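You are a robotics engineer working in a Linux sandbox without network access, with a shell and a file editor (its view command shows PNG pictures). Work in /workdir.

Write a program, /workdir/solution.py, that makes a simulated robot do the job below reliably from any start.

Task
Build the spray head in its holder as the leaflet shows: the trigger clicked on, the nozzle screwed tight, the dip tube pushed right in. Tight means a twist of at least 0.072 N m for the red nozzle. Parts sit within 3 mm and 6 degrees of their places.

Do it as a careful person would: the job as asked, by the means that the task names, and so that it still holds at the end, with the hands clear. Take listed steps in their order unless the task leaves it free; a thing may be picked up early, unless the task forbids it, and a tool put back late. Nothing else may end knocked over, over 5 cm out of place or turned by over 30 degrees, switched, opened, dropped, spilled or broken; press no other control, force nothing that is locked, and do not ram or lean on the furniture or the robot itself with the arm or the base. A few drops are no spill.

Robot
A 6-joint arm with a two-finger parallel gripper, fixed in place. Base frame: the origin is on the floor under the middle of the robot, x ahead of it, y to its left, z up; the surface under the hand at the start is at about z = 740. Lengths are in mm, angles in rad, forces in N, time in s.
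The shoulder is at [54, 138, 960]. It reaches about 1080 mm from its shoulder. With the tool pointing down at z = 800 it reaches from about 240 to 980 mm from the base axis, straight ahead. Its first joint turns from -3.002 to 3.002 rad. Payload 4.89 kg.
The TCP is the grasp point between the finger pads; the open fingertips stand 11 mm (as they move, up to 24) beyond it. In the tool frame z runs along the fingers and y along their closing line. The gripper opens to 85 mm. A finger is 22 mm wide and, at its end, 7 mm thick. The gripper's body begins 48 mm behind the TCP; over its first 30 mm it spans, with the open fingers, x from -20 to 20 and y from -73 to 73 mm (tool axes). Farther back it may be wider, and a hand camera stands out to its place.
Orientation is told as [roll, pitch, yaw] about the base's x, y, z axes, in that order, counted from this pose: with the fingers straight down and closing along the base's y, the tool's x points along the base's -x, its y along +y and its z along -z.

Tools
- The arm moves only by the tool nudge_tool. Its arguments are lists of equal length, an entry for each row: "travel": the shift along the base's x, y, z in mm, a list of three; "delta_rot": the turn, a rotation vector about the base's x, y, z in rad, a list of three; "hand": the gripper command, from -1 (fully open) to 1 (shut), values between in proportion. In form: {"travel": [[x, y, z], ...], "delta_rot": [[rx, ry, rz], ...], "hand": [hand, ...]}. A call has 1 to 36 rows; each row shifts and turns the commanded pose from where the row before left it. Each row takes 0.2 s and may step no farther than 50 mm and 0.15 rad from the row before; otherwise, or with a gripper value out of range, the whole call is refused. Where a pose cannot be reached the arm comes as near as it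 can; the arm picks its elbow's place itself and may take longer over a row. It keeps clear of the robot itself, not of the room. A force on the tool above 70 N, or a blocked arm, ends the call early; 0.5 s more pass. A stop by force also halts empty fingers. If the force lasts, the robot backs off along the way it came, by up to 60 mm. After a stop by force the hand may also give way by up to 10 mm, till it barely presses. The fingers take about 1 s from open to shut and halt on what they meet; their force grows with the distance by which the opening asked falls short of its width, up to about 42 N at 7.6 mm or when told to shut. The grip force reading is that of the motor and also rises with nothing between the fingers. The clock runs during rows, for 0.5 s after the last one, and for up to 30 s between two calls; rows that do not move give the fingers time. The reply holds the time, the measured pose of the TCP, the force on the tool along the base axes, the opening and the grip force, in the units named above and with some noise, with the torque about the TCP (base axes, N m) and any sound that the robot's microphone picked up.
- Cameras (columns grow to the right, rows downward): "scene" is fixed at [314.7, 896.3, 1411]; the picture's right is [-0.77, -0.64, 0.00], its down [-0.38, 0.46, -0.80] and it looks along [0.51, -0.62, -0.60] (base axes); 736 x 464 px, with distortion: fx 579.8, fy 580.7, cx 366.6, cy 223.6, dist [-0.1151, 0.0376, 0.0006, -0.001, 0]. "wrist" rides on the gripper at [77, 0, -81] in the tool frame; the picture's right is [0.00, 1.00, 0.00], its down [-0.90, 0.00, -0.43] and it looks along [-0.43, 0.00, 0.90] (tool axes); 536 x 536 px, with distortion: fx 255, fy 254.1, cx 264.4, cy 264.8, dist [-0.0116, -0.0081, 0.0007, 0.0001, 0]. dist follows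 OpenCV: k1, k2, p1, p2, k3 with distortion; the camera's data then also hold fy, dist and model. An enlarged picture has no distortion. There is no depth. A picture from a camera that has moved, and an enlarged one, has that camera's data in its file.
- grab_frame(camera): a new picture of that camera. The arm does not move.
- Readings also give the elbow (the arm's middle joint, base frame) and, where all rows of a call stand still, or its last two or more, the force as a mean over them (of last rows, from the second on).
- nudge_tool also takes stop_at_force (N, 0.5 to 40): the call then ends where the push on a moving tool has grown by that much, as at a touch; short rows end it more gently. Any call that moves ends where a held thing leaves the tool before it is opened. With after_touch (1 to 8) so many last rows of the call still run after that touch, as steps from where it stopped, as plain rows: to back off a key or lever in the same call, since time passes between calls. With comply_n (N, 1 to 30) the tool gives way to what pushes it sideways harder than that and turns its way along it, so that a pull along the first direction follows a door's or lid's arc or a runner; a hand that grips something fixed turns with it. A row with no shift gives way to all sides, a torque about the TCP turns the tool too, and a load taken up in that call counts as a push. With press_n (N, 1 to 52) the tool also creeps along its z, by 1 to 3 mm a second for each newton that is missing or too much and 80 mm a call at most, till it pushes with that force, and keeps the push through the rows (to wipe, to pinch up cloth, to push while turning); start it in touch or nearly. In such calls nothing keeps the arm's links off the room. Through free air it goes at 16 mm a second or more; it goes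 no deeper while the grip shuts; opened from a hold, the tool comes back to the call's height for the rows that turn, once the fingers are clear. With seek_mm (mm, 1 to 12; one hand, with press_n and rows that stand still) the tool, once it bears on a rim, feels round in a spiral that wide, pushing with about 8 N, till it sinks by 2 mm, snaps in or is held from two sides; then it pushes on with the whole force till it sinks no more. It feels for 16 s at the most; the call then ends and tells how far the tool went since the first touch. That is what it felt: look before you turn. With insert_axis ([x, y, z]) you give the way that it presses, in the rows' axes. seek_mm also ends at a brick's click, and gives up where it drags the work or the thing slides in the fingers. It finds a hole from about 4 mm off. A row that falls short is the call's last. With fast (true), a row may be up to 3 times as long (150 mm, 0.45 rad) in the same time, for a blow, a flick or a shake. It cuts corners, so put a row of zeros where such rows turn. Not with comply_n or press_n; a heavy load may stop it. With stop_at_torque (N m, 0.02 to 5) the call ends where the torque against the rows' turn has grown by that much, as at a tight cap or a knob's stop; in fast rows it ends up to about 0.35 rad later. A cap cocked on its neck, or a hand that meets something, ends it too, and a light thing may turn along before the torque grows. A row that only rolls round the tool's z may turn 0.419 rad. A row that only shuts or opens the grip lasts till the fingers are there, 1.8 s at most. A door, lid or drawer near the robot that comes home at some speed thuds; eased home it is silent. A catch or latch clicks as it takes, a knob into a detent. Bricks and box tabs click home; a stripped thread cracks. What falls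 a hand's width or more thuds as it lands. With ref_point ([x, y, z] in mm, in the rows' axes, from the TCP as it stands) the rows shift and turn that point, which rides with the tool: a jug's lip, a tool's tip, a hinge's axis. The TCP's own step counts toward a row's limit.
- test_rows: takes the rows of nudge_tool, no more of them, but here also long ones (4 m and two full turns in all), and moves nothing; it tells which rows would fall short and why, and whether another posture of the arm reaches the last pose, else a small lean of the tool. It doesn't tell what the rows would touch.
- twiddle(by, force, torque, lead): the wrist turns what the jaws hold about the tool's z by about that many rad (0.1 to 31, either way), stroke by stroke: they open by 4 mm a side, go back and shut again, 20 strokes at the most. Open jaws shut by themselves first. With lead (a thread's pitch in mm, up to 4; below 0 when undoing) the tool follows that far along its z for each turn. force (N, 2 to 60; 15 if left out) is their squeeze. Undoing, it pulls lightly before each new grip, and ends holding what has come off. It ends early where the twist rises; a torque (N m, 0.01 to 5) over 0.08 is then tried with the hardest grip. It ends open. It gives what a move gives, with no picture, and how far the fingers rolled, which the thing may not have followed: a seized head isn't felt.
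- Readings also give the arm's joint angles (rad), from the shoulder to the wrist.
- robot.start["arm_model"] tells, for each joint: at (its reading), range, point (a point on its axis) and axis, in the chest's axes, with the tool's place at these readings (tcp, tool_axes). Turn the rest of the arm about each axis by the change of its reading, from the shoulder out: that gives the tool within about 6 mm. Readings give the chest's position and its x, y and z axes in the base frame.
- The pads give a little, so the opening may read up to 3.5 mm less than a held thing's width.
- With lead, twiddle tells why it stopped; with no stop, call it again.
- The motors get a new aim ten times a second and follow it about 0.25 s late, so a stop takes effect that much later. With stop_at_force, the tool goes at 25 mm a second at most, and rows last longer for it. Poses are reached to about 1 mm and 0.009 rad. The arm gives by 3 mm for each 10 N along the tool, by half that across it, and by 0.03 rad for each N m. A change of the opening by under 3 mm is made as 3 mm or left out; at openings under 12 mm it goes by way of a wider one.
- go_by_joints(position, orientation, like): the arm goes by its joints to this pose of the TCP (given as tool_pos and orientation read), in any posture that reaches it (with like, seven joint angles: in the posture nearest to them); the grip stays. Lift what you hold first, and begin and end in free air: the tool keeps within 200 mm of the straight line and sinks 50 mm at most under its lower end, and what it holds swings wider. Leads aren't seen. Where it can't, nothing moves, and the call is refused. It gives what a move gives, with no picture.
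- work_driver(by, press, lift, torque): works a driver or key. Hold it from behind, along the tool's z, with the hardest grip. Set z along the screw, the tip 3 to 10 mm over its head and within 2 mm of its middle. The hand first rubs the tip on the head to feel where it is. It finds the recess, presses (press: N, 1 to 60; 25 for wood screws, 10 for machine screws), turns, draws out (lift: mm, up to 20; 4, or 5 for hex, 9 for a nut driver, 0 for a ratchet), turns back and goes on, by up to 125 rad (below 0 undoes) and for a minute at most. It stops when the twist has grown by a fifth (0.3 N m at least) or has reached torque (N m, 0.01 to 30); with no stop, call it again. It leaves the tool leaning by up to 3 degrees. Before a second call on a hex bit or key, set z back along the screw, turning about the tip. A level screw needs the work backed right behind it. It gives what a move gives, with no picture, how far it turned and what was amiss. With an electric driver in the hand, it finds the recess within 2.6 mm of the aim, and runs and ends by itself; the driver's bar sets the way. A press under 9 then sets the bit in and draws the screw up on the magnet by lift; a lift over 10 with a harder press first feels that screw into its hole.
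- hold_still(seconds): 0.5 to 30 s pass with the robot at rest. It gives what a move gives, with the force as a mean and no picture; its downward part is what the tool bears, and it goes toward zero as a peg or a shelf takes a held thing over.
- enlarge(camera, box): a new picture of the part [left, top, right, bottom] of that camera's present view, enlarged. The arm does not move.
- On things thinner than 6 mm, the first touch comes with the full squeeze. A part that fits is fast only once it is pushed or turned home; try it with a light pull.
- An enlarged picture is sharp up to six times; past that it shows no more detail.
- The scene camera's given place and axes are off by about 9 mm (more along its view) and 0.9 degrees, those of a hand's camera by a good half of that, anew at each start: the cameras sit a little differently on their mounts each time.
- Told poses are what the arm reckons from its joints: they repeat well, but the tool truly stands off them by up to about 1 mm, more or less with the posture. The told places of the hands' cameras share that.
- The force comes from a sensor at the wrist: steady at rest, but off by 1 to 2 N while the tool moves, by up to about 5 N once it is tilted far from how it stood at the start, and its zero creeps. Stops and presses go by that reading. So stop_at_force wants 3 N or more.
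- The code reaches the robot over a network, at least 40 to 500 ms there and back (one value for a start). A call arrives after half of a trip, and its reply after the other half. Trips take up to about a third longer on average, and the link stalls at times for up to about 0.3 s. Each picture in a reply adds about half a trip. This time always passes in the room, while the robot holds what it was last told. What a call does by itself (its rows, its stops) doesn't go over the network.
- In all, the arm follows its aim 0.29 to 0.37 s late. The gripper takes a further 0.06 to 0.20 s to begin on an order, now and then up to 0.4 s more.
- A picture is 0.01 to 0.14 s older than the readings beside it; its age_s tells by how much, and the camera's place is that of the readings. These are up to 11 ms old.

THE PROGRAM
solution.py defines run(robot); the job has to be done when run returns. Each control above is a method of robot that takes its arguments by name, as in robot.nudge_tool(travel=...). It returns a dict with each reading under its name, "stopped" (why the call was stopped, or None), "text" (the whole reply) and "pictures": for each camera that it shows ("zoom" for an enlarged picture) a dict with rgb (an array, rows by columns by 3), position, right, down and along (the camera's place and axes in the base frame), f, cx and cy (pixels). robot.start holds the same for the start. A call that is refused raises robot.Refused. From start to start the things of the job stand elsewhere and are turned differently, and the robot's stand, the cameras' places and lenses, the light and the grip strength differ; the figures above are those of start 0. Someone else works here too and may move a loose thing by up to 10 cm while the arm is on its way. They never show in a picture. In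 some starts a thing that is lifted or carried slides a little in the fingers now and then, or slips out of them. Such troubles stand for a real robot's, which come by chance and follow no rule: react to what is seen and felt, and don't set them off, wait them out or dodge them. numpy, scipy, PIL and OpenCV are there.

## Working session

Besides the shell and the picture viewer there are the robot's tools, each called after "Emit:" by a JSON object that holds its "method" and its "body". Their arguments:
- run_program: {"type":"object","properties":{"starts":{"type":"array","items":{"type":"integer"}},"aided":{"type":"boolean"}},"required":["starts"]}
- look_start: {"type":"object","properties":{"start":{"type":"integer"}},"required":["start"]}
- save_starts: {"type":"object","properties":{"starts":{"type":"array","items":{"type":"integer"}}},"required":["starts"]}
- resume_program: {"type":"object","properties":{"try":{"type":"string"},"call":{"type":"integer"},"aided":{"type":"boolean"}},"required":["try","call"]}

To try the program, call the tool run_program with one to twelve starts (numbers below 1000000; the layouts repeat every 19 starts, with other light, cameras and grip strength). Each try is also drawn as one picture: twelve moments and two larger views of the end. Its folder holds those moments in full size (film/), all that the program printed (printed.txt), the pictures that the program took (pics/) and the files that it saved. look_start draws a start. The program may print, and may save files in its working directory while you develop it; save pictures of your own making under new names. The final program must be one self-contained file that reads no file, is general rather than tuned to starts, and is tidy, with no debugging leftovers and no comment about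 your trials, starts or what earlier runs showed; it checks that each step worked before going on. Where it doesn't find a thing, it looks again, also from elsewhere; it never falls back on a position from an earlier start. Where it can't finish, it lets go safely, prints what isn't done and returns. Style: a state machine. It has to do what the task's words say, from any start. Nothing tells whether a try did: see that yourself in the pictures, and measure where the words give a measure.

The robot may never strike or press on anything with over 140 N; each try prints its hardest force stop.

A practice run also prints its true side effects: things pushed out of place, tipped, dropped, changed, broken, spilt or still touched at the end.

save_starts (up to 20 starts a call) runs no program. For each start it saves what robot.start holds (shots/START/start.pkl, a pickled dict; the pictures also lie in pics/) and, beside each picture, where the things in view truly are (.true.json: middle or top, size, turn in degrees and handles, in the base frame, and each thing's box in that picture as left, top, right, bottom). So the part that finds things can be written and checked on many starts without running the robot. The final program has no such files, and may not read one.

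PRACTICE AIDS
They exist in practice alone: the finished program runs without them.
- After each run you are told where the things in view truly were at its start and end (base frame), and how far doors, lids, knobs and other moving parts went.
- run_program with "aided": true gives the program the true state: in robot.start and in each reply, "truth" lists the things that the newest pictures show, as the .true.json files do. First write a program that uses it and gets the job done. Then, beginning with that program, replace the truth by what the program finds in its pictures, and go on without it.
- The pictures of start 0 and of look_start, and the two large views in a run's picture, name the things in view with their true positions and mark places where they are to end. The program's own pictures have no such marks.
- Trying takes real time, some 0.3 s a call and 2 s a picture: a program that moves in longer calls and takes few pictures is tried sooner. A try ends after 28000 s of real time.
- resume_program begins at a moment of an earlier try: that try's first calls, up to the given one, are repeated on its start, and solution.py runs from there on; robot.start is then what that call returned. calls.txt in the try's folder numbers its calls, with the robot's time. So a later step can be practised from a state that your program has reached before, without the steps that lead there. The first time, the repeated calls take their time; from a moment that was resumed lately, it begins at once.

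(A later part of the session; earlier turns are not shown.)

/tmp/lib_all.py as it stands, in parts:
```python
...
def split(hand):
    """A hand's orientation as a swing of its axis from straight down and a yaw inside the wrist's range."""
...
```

```bash
cd /workdir && python3 - <<'EOF'
import pickle,numpy as np
def tl(run,names,a,b):
    L=pickle.load(open(f'runs/{run}/log.pkl','rb')); last={}
    for k,x in enumerate(L):
        if not a<=k<=b: continue
        r=x[2]; s=''
        for t in r.get('truth') or []:
            n=t['name'].split()[-1]
            if n in names:
                v=(tuple(t['centre']),t.get('yaw'),t.get('tilt'))
                if last.get(n)!=v: s+=f' | {n} {v}'; last[n]=v
        if s or (b-a)<40: print(k,x[0],r.get('tool_pos'),r.get('width'),r.get('wrist_force'),r.get('heard'),(r.get('stopped') or '')[:50],s)
tl('037_start131',('body','nozzle'),500,518)
tl('037_start127',('tube',),0,600)
EOF
grep -n "HOOK\|setback" runs/037_start127/debug.txt | head -12 | cut -c1-200
```

```text
500 nudge_tool [822.4, 407.4, 897.9] 36.0 [-0.2, 0.6, 1.0] None   | body ((741.0, 422.0, 809.0), -90.0, 0) | nozzle ((741.0, 447.0, 848.0), -119.0, 0)
501 nudge_tool [741.4, 448.2, 894.3] 36.0 [0.5, -0.2, 0.4] None  
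502 enlarge None None None None  
503 nudge_tool [741.5, 448.1, 894.3] 36.0 [0.3, 0.0, 0.3] None  
504 nudge_tool [741.5, 448.1, 894.3] 26.1 [0.5, 0.1, 0.3] None  
505 nudge_tool [741.4, 448.1, 871.2] 26.1 [0.1, 0.2, 0.7] None  
506 nudge_tool [741.4, 448.1, 871.2] 20.8 [0.2, 0.3, 0.6] None  
507 twiddle [741.4, 448.3, 871.4] 30.7 [-0.2, 0.4, 1.5] None the twist at the wrist rose to the torque asked fo  | body ((740.0, 422.0, 809.0), -91.0, 0) | nozzle ((740.0, 447.0, 848.0), -118.0, 0)
508 nudge_tool [741.4, 448.3, 871.4] 30.7 [-0.3, 0.5, 1.2] None  
509 nudge_tool [741.4, 448.3, 871.5] 20.8 [-0.3, 0.4, 1.6] None   | body ((740.0, 422.0, 809.0), -90.0, 0)
510 nudge_tool [741.2, 448.3, 888.0] 20.8 [-0.2, -0.3, 0.4] None   | body ((740.0, 422.0, 825.0), -90.0, 0) | nozzle ((740.0, 447.0, 865.0), -118.0, 0)
511 nudge_tool [741.2, 448.2, 913.3] 20.8 [0.1, 0.5, 0.0] None   | body ((740.0, 422.0, 851.0), -90.0, 0) | nozzle ((740.0, 447.0, 890.0), -118.0, 0)
512 enlarge None None None None  
513 nudge_tool [742.1, 448.3, 918.3] 20.8 [-0.4, 0.2, 0.6] None   | body ((733.0, 423.0, 856.0), -108.0, 0) | nozzle ((741.0, 447.0, 895.0), -135.0, 0)
514 nudge_tool [742.7, 448.0, 893.2] 20.8 [0.1, 0.1, 0.2] None   | body ((734.0, 423.0, 831.0), -108.0, 0) | nozzle ((741.0, 447.0, 870.0), -135.0, 0)
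515 enlarge None None None None  
516 enlarge None None None None  
517 enlarge None None None None  
518 nudge_tool [742.4, 447.9, 909.1] 20.8 [0.0, 0.0, 1.0] None   | body ((733.0, 423.0, 846.0), -108.0, 0) | nozzle ((741.0, 447.0, 886.0), -135.0, 0)
0 start [555.9, -72.3, 1082.8] 85.2 [0.0, 0.0, 0.0] None   | tube ((443.0, 327.0, 753.0), -79.0, 2)
107 nudge_tool [568.3, 352.2, 875.5] 25.6 [-0.4, -1.3, -0.2] None   | tube ((397.0, 326.0, 745.0), -97.0, 160)
108 nudge_tool [568.3, 352.2, 915.3] 25.6 [-0.1, 0.3, -1.4] thud   | tube ((125.0, 241.0, 31.0), -162.0, 64)
111 nudge_tool [637.2, 385.6, 918.0] 0.0 [-1.5, -0.9, 0.3] None   | tube ((124.0, 241.0, 31.0), -162.0, 65)
112 nudge_tool [637.4, 386.1, 917.9] 85.2 [-0.6, -0.8, -0.4] None   | tube ((124.0, 241.0, 31.0), -162.0, 66)
114 nudge_tool [532.4, 441.1, 918.5] 85.2 [-0.5, -1.3, 0.1] None   | tube ((123.0, 241.0, 31.0), -162.0, 69)
119 nudge_tool [666.4, 391.9, 888.1] 85.2 [0.2, 0.4, -0.2] None   | tube ((123.0, 241.0, 31.0), -162.0, 70)
121 nudge_tool [563.0, 448.4, 888.1] 85.2 [-0.9, 0.1, -0.1] None   | tube ((122.0, 241.0, 31.0), -162.0, 71)
124 nudge_tool [447.6, 188.6, 968.0] 85.2 [0.0, -0.4, -0.8] None   | tube ((122.0, 241.0, 31.0), -162.0, 73)
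126 nudge_tool [425.9, 414.0, 967.4] 85.2 [-0.4, -1.0, 0.2] None   | tube ((121.0, 241.0, 31.0), -163.0, 73)
128 nudge_tool [417.0, 642.1, 968.2] 85.2 [0.3, -0.9, 0.2] None   | tube ((121.0, 241.0, 31.0), -163.0, 74)
130 nudge_tool [613.9, 651.0, 968.2] 85.2 [-0.7, -0.7, 0.3] None   | tube ((120.0, 241.0, 31.0), -163.0, 74)
132 nudge_tool [624.9, 421.5, 968.3] 85.2 [-0.2, -0.7, -0.1] None   | tube ((120.0, 241.0, 31.0), -163.0, 75)
134 nudge_tool [643.4, 190.1, 968.2] 85.2 [0.1, -0.4, 0.4] None   | tube ((120.0, 241.0, 31.0), -163.0, 76)
136 nudge_tool [534.0, 316.1, 918.4] 85.2 [0.4, -0.5, 1.2] None   | tube ((119.0, 241.0, 31.0), -163.0, 77)
139 nudge_tool [446.6, 294.4, 900.1] 85.2 [0.5, -1.0, -0.1] None   | tube ((118.0, 241.0, 31.0), -163.0, 79)
142 nudge_tool [571.9, 229.5, 887.9] 85.2 [-0.3, -0.9, -0.5] None   | tube ((118.0, 242.0, 31.0), -164.0, 81)
143 enlarge None None None None   | tube ((118.0, 241.0, 31.0), -164.0, 81)
146 nudge_tool [487.9, 298.7, 788.1] 29.6 [-0.1, 1.3, 0.4] None   | tube ((117.0, 242.0, 31.0), -164.0, 89)
148 nudge_tool [488.8, 300.3, 788.2] 29.6 [0.3, 0.8, 0.6] None   | tube ((116.0, 242.0, 31.0), -164.0, 90)
155 nudge_tool [476.7, 400.9, 784.8] 11.6 [0.4, -2.5, 0.6] None   | tube ((115.0, 242.0, 31.0), -165.0, 93)
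157 nudge_tool [476.6, 400.9, 773.7] 11.6 [0.4, -2.4, 0.9] None stopped in row 8: the force on the tool changed by  | tube ((114.0, 242.0, 31.0), -165.0, 94)
161 nudge_tool [467.9, 395.9, 784.1] 20.4 [0.4, -2.3, -0.7] None   | tube ((114.0, 242.0, 31.0), -165.0, 95)
162 nudge_tool [527.2, 464.1, 918.0] 20.4 [-0.5, -1.3, 0.1] None   | tube ((113.0, 242.0, 31.0), -165.0, 98)
166 nudge_tool [446.2, 425.2, 900.2] 84.8 [0.1, -1.5, 0.9] None   | tube ((113.0, 242.0, 31.0), -165.0, 99)
168 nudge_tool [581.9, 386.8, 888.1] 84.8 [-1.2, -1.3, 0.1] None   | tube ((112.0, 242.0, 31.0), -165.0, 101)
171 nudge_tool [495.2, 412.3, 794.9] 30.4 [-0.4, -0.6, 0.4] None   | tube ((112.0, 242.0, 31.0), -165.0, 104)
175 nudge_tool [495.3, 412.2, 780.3] 20.4 [-0.9, -0.3, 1.1] None   | tube ((111.0, 242.0, 31.0), -166.0, 104)
177 nudge_tool [494.9, 412.1, 805.2] 12.0 [-0.4, -0.1, -0.7] None   | tube ((111.0, 242.0, 31.0), -166.0, 105)
179 nudge_tool [581.6, 391.8, 882.0] 12.0 [-0.3, -0.1, 0.2] None   | tube ((111.0, 242.0, 31.0), -166.0, 108)
180 nudge_tool [581.4, 391.9, 857.3] 12.0 [-0.3, -1.2, 1.2] None   | tube ((111.0, 242.0, 31.0), -166.0, 109)
185 nudge_tool [581.7, 391.8, 842.9] 12.0 [-0.7, 0.1, -0.2] None   | tube ((110.0, 243.0, 31.0), -166.0, 111)
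191 nudge_tool [542.5, 479.3, 898.0] 85.2 [0.9, -0.5, -0.1] None   | tube ((109.0, 243.0, 31.0), -166.0, 111)
193 nudge_tool [633.4, 311.9, 898.3] 85.2 [-0.6, 0.2, 0.2] None   | tube ((109.0, 243.0, 31.0), -166.0, 112)
198 nudge_tool [632.3, 362.5, 888.3] 85.2 [-0.6, -0.4, 0.7] None   | tube ((108.0, 243.0, 31.0), -166.0, 113)
200 nudge_tool [684.4, 178.7, 888.1] 85.2 [-0.3, -0.5, -0.1] None   | tube ((108.0, 243.0, 31.0), -167.0, 113)
205 nudge_tool [652.0, 268.4, 829.9] 34.4 [0.1, -0.3, -0.2] None   | tube ((107.0, 243.0, 31.0), -167.0, 113)
206 nudge_tool [651.8, 268.2, 908.9] 34.4 [-0.5, -0.1, 0.2] None   | tube ((107.0, 243.0, 31.0), -167.0, 114)
207 nudge_tool [726.0, 288.9, 917.9] 34.4 [-0.5, -0.8, 0.8] None   | tube ((107.0, 243.0, 31.0), -167.0, 115)
211 nudge_tool [658.8, 284.3, 888.6] 85.2 [-0.3, -0.9, 0.1] None   | tube ((106.0, 243.0, 31.0), -167.0, 116)
216 nudge_tool [667.3, 187.9, 805.3] 34.4 [-0.7, -0.6, 0.6] None   | tube ((106.0, 243.0, 31.0), -167.0, 118)
224 nudge_tool [580.8, 393.6, 887.9] 15.2 [-0.7, -1.1, 0.5] None   | tube ((105.0, 243.0, 31.0), -167.0, 121)
228 nudge_tool [581.8, 393.2, 863.0] 15.2 [-0.3, -0.7, 1.0] None   | tube ((104.0, 243.0, 31.0), -167.0, 122)
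231 nudge_tool [581.1, 393.4, 842.3] 20.8 [-0.2, -0.1, 0.2] None   | tube ((104.0, 243.0, 31.0), -167.0, 123)
233 nudge_tool [648.8, 428.8, 898.0] 20.8 [-0.3, -0.7, -0.1] None   | tube ((103.0, 243.0, 31.0), -168.0, 126)
236 nudge_tool [542.5, 479.6, 898.4] 85.2 [0.1, -0.6, 0.2] None   | tube ((103.0, 243.0, 31.0), -168.0, 128)
238 nudge_tool [632.8, 312.0, 898.7] 85.2 [-0.5, 0.4, -0.5] None   | tube ((102.0, 243.0, 31.0), -168.0, 131)
243 nudge_tool [443.7, 667.9, 888.1] 85.2 [0.0, -0.8, 0.3] None   | tube ((101.0, 243.0, 31.0), -168.0, 131)
248 nudge_tool [515.3, 585.2, 799.7] 42.4 [-0.2, 0.1, 0.7] None   | tube ((100.0, 244.0, 31.0), -168.0, 131)
256 nudge_tool [550.1, 498.8, 856.6] 23.2 [-0.3, 0.6, -0.4] None   | tube ((99.0, 244.0, 31.0), -169.0, 131)
261 nudge_tool [642.3, 552.4, 917.9] 0.0 [-1.0, -0.3, -0.4] None   | tube ((98.0, 244.0, 31.0), -169.0, 131)
267 nudge_tool [641.5, 431.4, 888.1] 84.4 [-1.3, 0.2, -0.7] None   | tube ((97.0, 244.0, 31.0), -169.0, 131)
277 nudge_tool [558.4, 588.9, 803.5] 6.4 [0.0, 0.2, 0.9] None   | tube ((96.0, 244.0, 31.0), -169.0, 131)
283 nudge_tool [552.1, 600.5, 794.0] 14.0 [-0.9, 0.6, -0.7] None   | tube ((95.0, 244.0, 31.0), -169.0, 131)
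288 nudge_tool [508.5, 597.6, 900.7] 84.8 [-0.1, -0.9, 1.2] None   | tube ((94.0, 244.0, 31.0), -169.0, 131)
290 nudge_tool [648.3, 573.2, 887.6] 84.8 [-0.4, -0.1, 0.3] None   | tube ((93.0, 244.0, 31.0), -169.0, 131)
293 nudge_tool [547.1, 581.9, 799.0] 42.4 [0.1, -0.3, 0.4] None   | tube ((93.0, 244.0, 31.0), -170.0, 131)
301 nudge_tool [583.2, 411.4, 906.1] 23.2 [-0.3, -0.9, 0.4] None   | tube ((91.0, 245.0, 31.0), -170.0, 131)
307 nudge_tool [583.4, 411.5, 858.5] 23.2 [0.0, -1.0, 1.0] None stopped in row 27: the force on the tool changed b  | tube ((90.0, 245.0, 31.0), -170.0, 131)
321 nudge_tool [583.5, 412.4, 846.2] 23.2 [-1.2, -1.6, 20.5] None   | tube ((89.0, 245.0, 31.0), -170.0, 131)
330 nudge_tool [648.9, 420.7, 898.6] 29.2 [-0.3, -1.6, -0.3] None   | tube ((88.0, 245.0, 31.0), -170.0, 131)
333 nudge_tool [526.8, 463.1, 910.8] 84.8 [0.3, -0.7, -0.3] None   | tube ((87.0, 245.0, 31.0), -170.0, 131)
337 nudge_tool [619.6, 433.5, 898.0] 84.8 [0.0, -1.2, -0.2] None   | tube ((86.0, 245.0, 31.0), -170.0, 131)
341 nudge_tool [664.1, 348.9, 897.6] 84.8 [-0.2, 0.2, 0.7] None   | tube ((85.0, 245.0, 31.0), -171.0, 131)
344 nudge_tool [582.7, 415.0, 879.8] 38.8 [-0.6, -0.7, 0.3] None   | tube ((84.0, 245.0, 31.0), -171.0, 131)
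354 nudge_tool [583.8, 413.5, 881.1] 23.2 [-1.4, -0.4, 0.7] None   | tube ((83.0, 245.0, 31.0), -171.0, 131)
357 nudge_tool [583.7, 413.3, 881.1] 23.2 [-1.2, -0.4, -0.5] None   | tube ((83.0, 246.0, 31.0), -171.0, 131)
365 nudge_tool [583.7, 413.7, 847.8] 22.8 [-2.8, -2.8, 17.0] None   | tube ((82.0, 246.0, 31.0), -171.0, 131)
372 nudge_tool [648.5, 420.5, 898.2] 29.2 [-0.3, -0.9, 0.9] None   | tube ((81.0, 246.0, 31.0), -171.0, 131)
375 nudge_tool [525.6, 463.1, 910.2] 84.8 [-0.3, -1.1, -0.6] None   | tube ((80.0, 246.0, 31.0), -171.0, 131)
382 nudge_tool [521.9, 245.6, 888.3] 84.8 [-0.5, -0.8, 0.3] None   | tube ((79.0, 246.0, 31.0), -171.0, 131)
386 nudge_tool [552.1, 57.9, 888.2] 27.2 [-0.4, -0.1, -0.5] None   | tube ((78.0, 246.0, 31.0), -171.0, 131)
387 nudge_tool [530.3, 150.5, 803.4] 27.2 [0.3, -1.1, 0.1] None   | tube ((77.0, 246.0, 31.0), -171.0, 131)
393 nudge_tool [531.1, 150.1, 813.2] 8.0 [-0.6, -0.6, -1.1] None   | tube ((76.0, 246.0, 31.0), -171.0, 131)
395 nudge_tool [570.5, 349.9, 907.2] 8.0 [-0.4, -1.9, 0.3] None   | tube ((75.0, 246.0, 31.0), -171.0, 131)
404 nudge_tool [467.2, 430.3, 888.3] 85.2 [0.2, -0.1, 0.3] None   | tube ((74.0, 246.0, 31.0), -172.0, 132)
406 nudge_tool [559.3, 263.5, 888.3] 85.2 [-1.1, 0.3, 0.0] None   | tube ((73.0, 246.0, 31.0), -172.0, 132)
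411 nudge_tool [508.5, 343.4, 793.0] 27.2 [-0.4, -0.7, 0.7] None   | tube ((73.0, 247.0, 31.0), -172.0, 132)
413 nudge_tool [508.4, 343.5, 773.6] 17.2 [-0.4, -1.7, -0.1] None   | tube ((72.0, 247.0, 31.0), -172.0, 132)
416 nudge_tool [509.7, 471.4, 788.6] 8.0 [-0.1, -1.1, -0.2] None   | tube ((71.0, 247.0, 31.0), -172.0, 132)
423 nudge_tool [539.5, 526.0, 917.8] 16.4 [-0.8, -0.7, -0.5] None   | tube ((71.0, 247.0, 31.0), -172.0, 133)
427 nudge_tool [460.3, 483.5, 900.3] 85.2 [-0.7, -1.0, -0.3] None   | tube ((70.0, 247.0, 31.0), -172.0, 133)
429 nudge_tool [597.9, 450.8, 888.2] 85.2 [-1.6, -1.8, 0.5] None   | tube ((69.0, 247.0, 31.0), -172.0, 133)
432 nudge_tool [485.6, 459.3, 785.7] 27.2 [0.3, -3.2, 0.3] None   | tube ((68.0, 247.0, 31.0), -172.0, 134)
435 nudge_tool [486.2, 459.0, 784.8] 17.2 [-0.3, -3.4, 0.5] None   | tube ((67.0, 247.0, 31.0), -172.0, 134)
439 nudge_tool [515.3, 492.3, 789.8] 8.0 [0.1, -0.1, 0.0] None   | tube ((66.0, 247.0, 31.0), -172.0, 134)
446 nudge_tool [540.1, 526.1, 917.6] 16.8 [-0.5, -1.1, -0.4] None   | tube ((65.0, 247.0, 31.0), -172.0, 134)
450 nudge_tool [460.3, 483.8, 900.5] 84.8 [-0.6, -1.1, -0.1] None   | tube ((64.0, 247.0, 31.0), -172.0, 134)
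452 nudge_tool [597.6, 450.8, 888.1] 84.8 [-0.3, -0.8, 0.6] None   | tube ((63.0, 247.0, 31.0), -172.0, 135)
455 nudge_tool [509.6, 472.4, 802.9] 26.4 [-0.9, -0.9, 0.2] None   | tube ((63.0, 247.0, 31.0), -173.0, 135)
457 nudge_tool [510.6, 471.9, 803.0] 26.4 [-0.8, -1.5, 0.4] None   | tube ((62.0, 247.0, 31.0), -173.0, 135)
464 nudge_tool [584.3, 416.3, 893.4] 8.0 [-1.1, -1.3, -0.2] None   | tube ((61.0, 247.0, 31.0), -173.0, 135)
473 nudge_tool [649.9, 455.4, 898.0] 17.6 [-0.2, -2.3, 0.1] None   | tube ((60.0, 247.0, 31.0), -173.0, 135)
476 nudge_tool [520.8, 490.3, 924.7] 85.2 [-0.4, -1.9, -0.5] None   | tube ((59.0, 247.0, 31.0), -173.0, 136)
480 nudge_tool [713.6, 97.3, 918.4] 85.2 [-0.8, -1.1, -0.6] None   | tube ((58.0, 247.0, 31.0), -174.0, 137)
483 nudge_tool [642.0, 191.2, 887.6] 85.2 [-0.4, -2.0, -0.6] None   | tube ((57.0, 247.0, 31.0), -174.0, 138)
485 nudge_tool [645.2, 1.0, 888.3] 85.2 [0.0, -1.6, -0.5] None   | tube ((54.0, 255.0, 7.0), -178.0, 148)
486 enlarge None None None None   | tube ((54.0, 255.0, 5.0), -178.0, 148)
26:[44] HOOK dropped body 0.23 [607.8 637.4 872.5] 0.0 TRUE [631.0, 633.0, 785.0] yaw -11.0 tilt 0
27:[44] setback: the part has left the fingers
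71:[109] HOOK dropped spring 0.89 [568.3 352.2 915.3] 0.0 TRUE [491.0, 270.0, 755.0] yaw 5.0 tilt 90
72:[109] setback: the part has left the fingers
80:[122] setback: what looked like the spring is something else
130:[204] setback: the piston has moved
167:[259] HOOK dropped trigger 0.51 [550.3 498.8 896.8] 0.0 TRUE [580.0, 504.0, 759.0] yaw 75.0 tilt 90
168:[259] setback: the part has left the fingers
225:[342] setback: the trigger is not home
267:[398] HOOK dropped pin 0.8 [570.4 349.8 947.3] 0.0 TRUE [508.0, 343.0, 753.0] yaw -57.0 tilt 90
268:[398] setback: the part has left the fingers
330:[499] HOOK dropped nozzle 0.83 [594.  361.1 941.6] 0.0 TRUE [655.0, 414.0, 759.0] yaw -60.0 tilt 90
```

View /workdir/runs/037_start127/film.png

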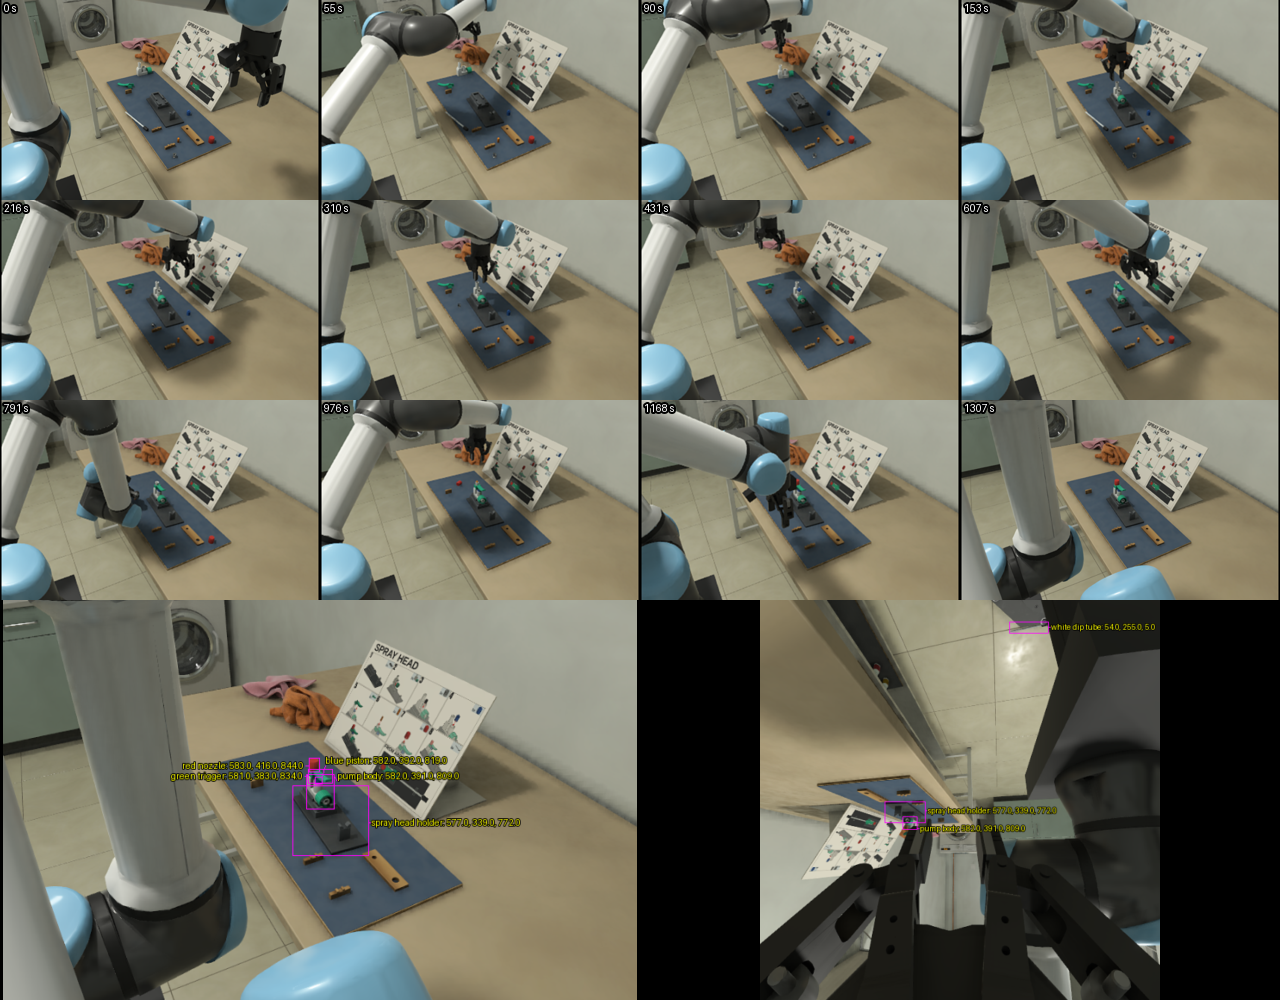

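```bash
cd /workdir && cat src/b_fit.py; grep -h twiddled runs/*/debug.txt | sed 's/.*stopped.: //' | awk -F"fingers rolled': " '{split($2,a,","); printf "%s %.0f\n", substr($1,1,45), a[1]}' | sort | uniq -c
```

```text
# ---------------------------------------------------------------- pictures and outline fitting

CAMERA_ON_HAND = shift(77, 0, -80.6) @ turn(0, -np.arcsin(0.4302), 0) @ turn(0, 0, np.pi / 2)
Fit = namedtuple("Fit", "pose support")


def camera_pose(picture):
    u, _, vt = np.linalg.svd(np.array([picture["right"], picture["down"], picture["along"]]).T)
    T = shift(*picture["position"])
    T[:3, :3] = u @ vt
    return T


def paint(canvas, polygons):
    for polygon in polygons:
        cv2.fillConvexPoly(canvas, np.round(polygon * 16).astype(np.int32), 1, shift=4)
    return canvas


def grown(mask, pixels):
    size = 2 * round(pixels) + 1
    return cv2.dilate(mask, cv2.getStructuringElement(cv2.MORPH_ELLIPSE, (size, size)))


class View:
    """An enlarged picture of the wrist camera, which sits at mount in the hand's frame."""

    def __init__(self, picture, mount, width):
        self.hand = camera_pose(picture) @ inv(CAMERA_ON_HAND)
        self.camera = self.hand @ mount
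        self.eye = self.camera[:3, 3]
        self.rgb = np.asarray(picture["rgb"])
        self.f, self.centre = picture["f"], np.array([picture["cx"], picture["cy"]])
        self.size = np.array(self.rgb.shape[1::-1])
        self.tones = cv2.GaussianBlur(np.sqrt(self.rgb.astype(np.float32) + 4), (0, 0), 0.9)
        self.fingers = fingers(width)
        self.blockers = [(self.fingers, self.hand)]
        self.focus = None
        self.strengths = {}

    def in_frame(self, frame):
        """The same picture, with this frame in place of the base frame."""
        view, back = copy(self), inv(frame)
        view.hand, view.camera, view.eye = back @ self.hand, back @ self.camera, apply(back, self.eye)
        view.blockers = [(shape, back @ pose) for shape, pose in self.blockers]
        return view

    def project(self, points):
        q = (np.asarray(points) - self.eye) @ self.camera[:3, :3]
        return self.centre + self.f * q[..., :2] / np.maximum(q[..., 2:], 1)

    def shows(self, pixels, border=3):
        return ((pixels > border) & (pixels < self.size - 1 - border)).all(-1)

    def sees(self, points):
        """Which points are in the picture with none of the blockers in front of them."""
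        seen = self.shows(self.project(points))
        for other, where in self.blockers:
            seen[seen] = ~other.hides(apply(inv(where), points[seen]), apply(inv(where), self.eye), 0.15)
        return seen

    def on_level(self, pixels, z):
        """The points at height z that these pixels show."""
        flat = (np.asarray(pixels, float) - self.centre) / self.f
        rays = flat @ self.camera[:3, :2].T + self.camera[:3, 2]
        return self.eye + rays * (z - self.eye[2]) / rays[..., 2:]

    def scale(self, point):
        """Pixels per mm at a point."""
        return self.f / ((point - self.eye) @ self.camera[:3, 2])

    @property
    def board_scale(self):
        return self.scale(self.on_level(self.size / 2, BOARD_Z))

    def covered(self, polygons, margin):
        """Which pixels lie in these polygons, or within a margin (mm) of them."""
        return grown(paint(np.zeros(self.size[::-1], np.uint8), polygons), margin * self.board_scale) > 0

    def outlines(self, shape, pose):
        """The solids of a shape as polygons in the picture."""
        return [cv2.convexHull(self.project(apply(pose, solid)).clip(-2e4, 2e4).astype(np.float32))[:, 0]
                for solid in shape.solids]

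    def edges(self, shape, pose, count):
        """About count visible edge points of a shape (within the focus): places, pixels and normals in the picture."""
        samples = []
        for middle, radius in [self.focus] if self.focus else [(shape.middle, shape.radius)] + shape.ends:
            step = max(14 * radius / count, 3 / self.scale(apply(pose, middle)))
            points, along = shape.edges(apply(inv(pose), self.eye), step)
            samples.append(np.c_[points, along][norm(points - middle, axis=1) <= radius])
        samples = np.concatenate(samples)
        points, along = apply(pose, samples[:, :3]), samples[:, 3:] @ pose[:3, :3].T
        pixels, keep = self.project(points), self.sees(points)
        normals = unit(self.project(points + 0.01 * along) - pixels + 1e-9)[:, ::-1] * (1, -1)
        return points[keep], pixels[keep], normals[keep]

    def edge_strength(self, blur):
        """Edge strength (0 to 255) for each of eight directions, spread over blur pixels."""
        if blur in self.strengths:
            return self.strengths[blur]
        smooth = cv2.GaussianBlur(self.tones, (0, 0), max(0.5, blur / 2))
        gx, gy = (cv2.Sobel(smooth, -1, *order, scale=max(1, blur / 2) / 4) for order in ((1, 0), (0, 1)))
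        xx, xy, yy = (gx * gx).sum(2), (gx * gy).sum(2), (gy * gy).sum(2)
        maps = []
        for a in np.arange(8) * np.pi / 8:
            c, s = np.float32([np.cos(a), np.sin(a)])
            across, lengthwise = c * c * xx + 2 * c * s * xy + s * s * yy, s * s * xx - 2 * c * s * xy + c * c * yy
            g = np.sqrt(np.maximum(across - 2 * lengthwise, 0))
            maps.append(np.uint8(cv2.GaussianBlur(255 * g / (g + 0.35), (0, 0), max(0.5, blur / 3))))
        self.strengths[blur] = np.array(maps)
        return self.strengths[blur]

    def nearest_edges(self, pixels, normals, reach):
        """For each pixel: the offset along its normal to the likeliest edge, and that edge's weight."""
        steps = np.arange(-reach - 1.5, reach + 1.6, 0.5)
        profile = 0
        for side in (-1.5, 0, 1.5):
            line = (pixels + side * normals[:, ::-1] * (1, -1))[:, None] + steps[:, None] * normals[:, None]
            profile = profile + cv2.remap(self.tones, line.astype(np.float32), None, cv2.INTER_CUBIC,
                                          borderMode=cv2.BORDER_REPLICATE) / 3
        slope = norm(profile[:, 2:] - profile[:, :-2], axis=2)
        before, here, after, steps = slope[:, :-2], slope[:, 1:-1], slope[:, 2:], steps[2:-2]
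        peak = (here >= before) & (here > after)
        best = np.where(peak, np.minimum(here, 0.8) * np.exp(-0.5 * (steps / (0.6 * reach)) ** 2), 0).argmax(1)
        before, here, after, peak = (m[np.arange(len(best)), best] for m in (before, here, after, peak))
        offset = steps[best] + peak * 0.25 * (before - after) / np.minimum(before - 2 * here + after, -1e-6)
        return offset, peak * np.clip((here - 0.07) / 0.25, 0, 1)


def direction_bins(normals):
    return np.round(np.arctan2(normals[:, 1], normals[:, 0]) * 8 / np.pi).astype(int) % 8


def nudged(pose, pivot, change):
    return shift(*(pivot + change[:3])) @ turn(*change[3:]) @ shift(*-pivot) @ pose


def pixel_motion(view, points, pivot):
    """How the pixels of points move with each of the six pose changes: (n, 2, 6)."""
    moves = [np.broadcast_to(axis, points.shape) for axis in np.eye(3)]
    moves += [np.cross(axis, points - pivot) for axis in np.eye(3)]
    return np.stack([view.project(points + 1e-3 * m) - view.project(points) for m in moves], -1) * 1e3


def search(shots, pose, spread, rounds=3):
    """The pose, within about spread (three shifts, three turns), whose edges match the pictures best."""
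    spread, random = np.array(spread, float), np.random.default_rng(0)
    for _ in range(rounds):
        pivot = apply(pose, shots[0][1].middle)
        changes = np.r_[np.zeros((1, 6)), random.uniform(-1, 1, (3000, 6)) * spread]
        scores = np.zeros(len(changes))
        for view, shape in shots:
            points, pixels, normals = view.edges(shape, pose, 160)
            if len(points) == 0:
                continue
            maps = view.edge_strength(int(np.clip(spread[:3].max() * view.scale(pivot) / 6 + 0.5, 1, 10)))
            moved = np.round(pixels[..., None] + pixel_motion(view, points, pivot) @ changes.T).astype(int)
            u, v = moved[:, 0].clip(0, view.size[0] - 1), moved[:, 1].clip(0, view.size[1] - 1)
            scores += maps[direction_bins(normals)[:, None], v, u].sum(0)
        pose = nudged(pose, pivot, changes[scores.argmax()])
        spread = spread * 0.4
    return pose


def refine(shots, pose, spread, reaches=(7, 5, 3, 2.5), count=450):
    """Least-squares fit of the edges, held to the first pose by spread; support is the share that match."""
    stiffness = np.diag(1 / np.maximum(spread, 1e-5) ** 2) * 30
    total, support = np.zeros(6), 0.0
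    for reach in reaches:
        pivot, rows = apply(pose, shots[0][1].middle), []
        for view, shape in shots:
            points, pixels, normals = view.edges(shape, pose, count)
            if len(points):
                slopes = (pixel_motion(view, points, pivot) * normals[..., None]).sum(1)
                rows.append(np.c_[(slopes, *view.nearest_edges(pixels, normals, reach))])
        if not rows:
            return Fit(pose, 0.0)
        rows = np.concatenate(rows)
        slopes, offsets, weights, change = rows[:, :6], rows[:, 6], rows[:, 7], np.zeros(6)
        for width in np.array([0.8, 0.5, 0.4, 0.3, 0.3, 0.3]) * reach:
            robust = weights / (1 + ((offsets - slopes @ change) / width) ** 2)
            change = np.linalg.solve(slopes.T * robust @ slopes + stiffness,
                                     slopes.T * robust @ offsets - stiffness @ total)
        pose, total = nudged(pose, pivot, change), total + change
        support = np.mean(np.minimum(2 * weights, 1) * (abs(offsets - slopes @ change) < 1.5))
    return Fit(pose, support)


def locate(shots, pose, spread, lengthwise=0):
    """Search, then refine. shots are (view, shape) pairs that share the pose.

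    A long thing is also tried farther along itself, by up to lengthwise.
    """
    fit = refine(shots, search(shots, pose, spread), spread)
    if not (lengthwise and shots[0][1].ends):
        return fit
    slid = best_fit(refine(shots, fit.pose @ shift(0, 0, along), np.zeros(6), (3,), 150)
                    for along in range(-lengthwise, lengthwise + 1, 2))
    return best_fit([fit, locate(shots, slid.pose, np.minimum(spread, (2, 2, 2, 0.03, 0.03, 0.02)))])


def best_fit(fits):
    return max(fits, key=lambda fit: fit.support)


class Blob:
    """The patch of a mask that lies nearest to a point's place in a picture. It may go on into the unsure pixels."""

    COMPASS = np.array([np.cos(np.arange(8) * np.pi / 4), np.sin(np.arange(8) * np.pi / 4)])

    def __init__(self, view, mask, unsure, point):
        self.view, self.scale = view, view.scale(point)
        solid = 1 - grown(np.uint8(mask < 0.6), 0.25 * self.scale)
        solid = 1 - grown(1 - grown(solid, 2 * self.scale), 1.6 * self.scale)
        distance = cv2.distanceTransform(1 - solid, cv2.DIST_L2, 3).clip(0, view.size.max()) / self.scale
        self.outside = np.sqrt(np.where(unsure, distance.clip(0, 1), distance) + 1) - 1
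        self.outside[[0, -1]] = self.outside[:, [0, -1]] = 1
        count, labels, stats, middles = cv2.connectedComponentsWithStats(solid)
        weights = stats[:, 4] / (norm(middles - view.project(point), axis=1) + 10 * self.scale) ** 2
        pixels = np.argwhere(labels == 1 + weights[1:].argmax())[:, ::-1] if count > 1 else view.size[None] / 2
        self.extents = (pixels @ self.COMPASS).max(0)

    def misfit(self, points):
        """How far sets of points stick out of the mask, and how much of the patch they leave unfilled."""
        pixels = self.view.project(points)
        u, v = np.moveaxis(pixels.clip(0, self.view.size - 1).astype(int), -1, 0)
        unfilled = (self.extents - (pixels @ self.COMPASS).max(-2)).clip(0) / self.scale
        return self.outside[v, u].mean(-1) + 0.25 * (np.sqrt(unfilled + 1) - 1).mean(-1)


def carve(blobs, shape, point, stances, is_round):
    """Poses near a point, in any attitude, at which a shape matches the blobs; the best first, and no two alike."""
    random, skin = np.random.default_rng(0), shape.landmarks - shape.middle

    def misfit(middles, turns):
        points = middles[:, None] + skin @ turns.transpose(0, 2, 1)
        return sum(blob.misfit(points) for blob in blobs) + 0.05 * (TABLE_Z - points[..., 2].min(1)).clip(0)

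    middles = point + random.uniform(-1, 1, (6000, 3)) * (8 + shape.radius / 4)
    turns = Rotation.from_quat(random.normal(size=(6000, 4))).as_matrix()
    turns[::2] = Rotation.from_rotvec(random.uniform(-np.pi, np.pi, (3000, 1)) * UP).as_matrix()
    turns[::2] = turns[::2] @ random.choice(stances, 3000)[:, :3, :3]
    misfits = misfit(middles, turns)
    for spread, count in zip(0.4 * 0.84 ** np.arange(20), [120, 120, 90, 90, 60, 60] + [35] * 14):
        best, size = np.argsort(misfits)[:count], 30 * count
        changes = random.normal(0, spread, (size, 6)) * random.random((size, 1)) * (np.arange(size) % 30 > 0)[:, None]
        middles = middles[best].repeat(30, 0) + changes[:, :3] * (10 + shape.radius / 2)
        turns = Rotation.from_rotvec(changes[:, 3:]).as_matrix() @ turns[best].repeat(30, 0)
        misfits = misfit(middles, turns)
        best = misfits.reshape(count, 30).argmin(1) + 30 * np.arange(count)
        middles, turns, misfits = middles[best], turns[best], misfits[best]
    poses, axes = [], slice(2 * is_round, 3)
    for k in np.argsort(misfits):
        pose = np.r_[np.c_[turns[k], middles[k] - turns[k] @ shape.middle], [(0, 0, 0, 1)]]
        if all(norm((pose - other)[:3, axes]) > 0.4 or norm(apply(pose - other, shape.middle)) > 5 for other in poses):
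            poses.append(pose)
    return poses
      1 'the twist at the wrist rose to the torque as -0
      1 'the twist at the wrist rose to the torque as 12
     77 'the twist at the wrist rose to the torque as 13
      1 None, 'heard': None, ' -16
```

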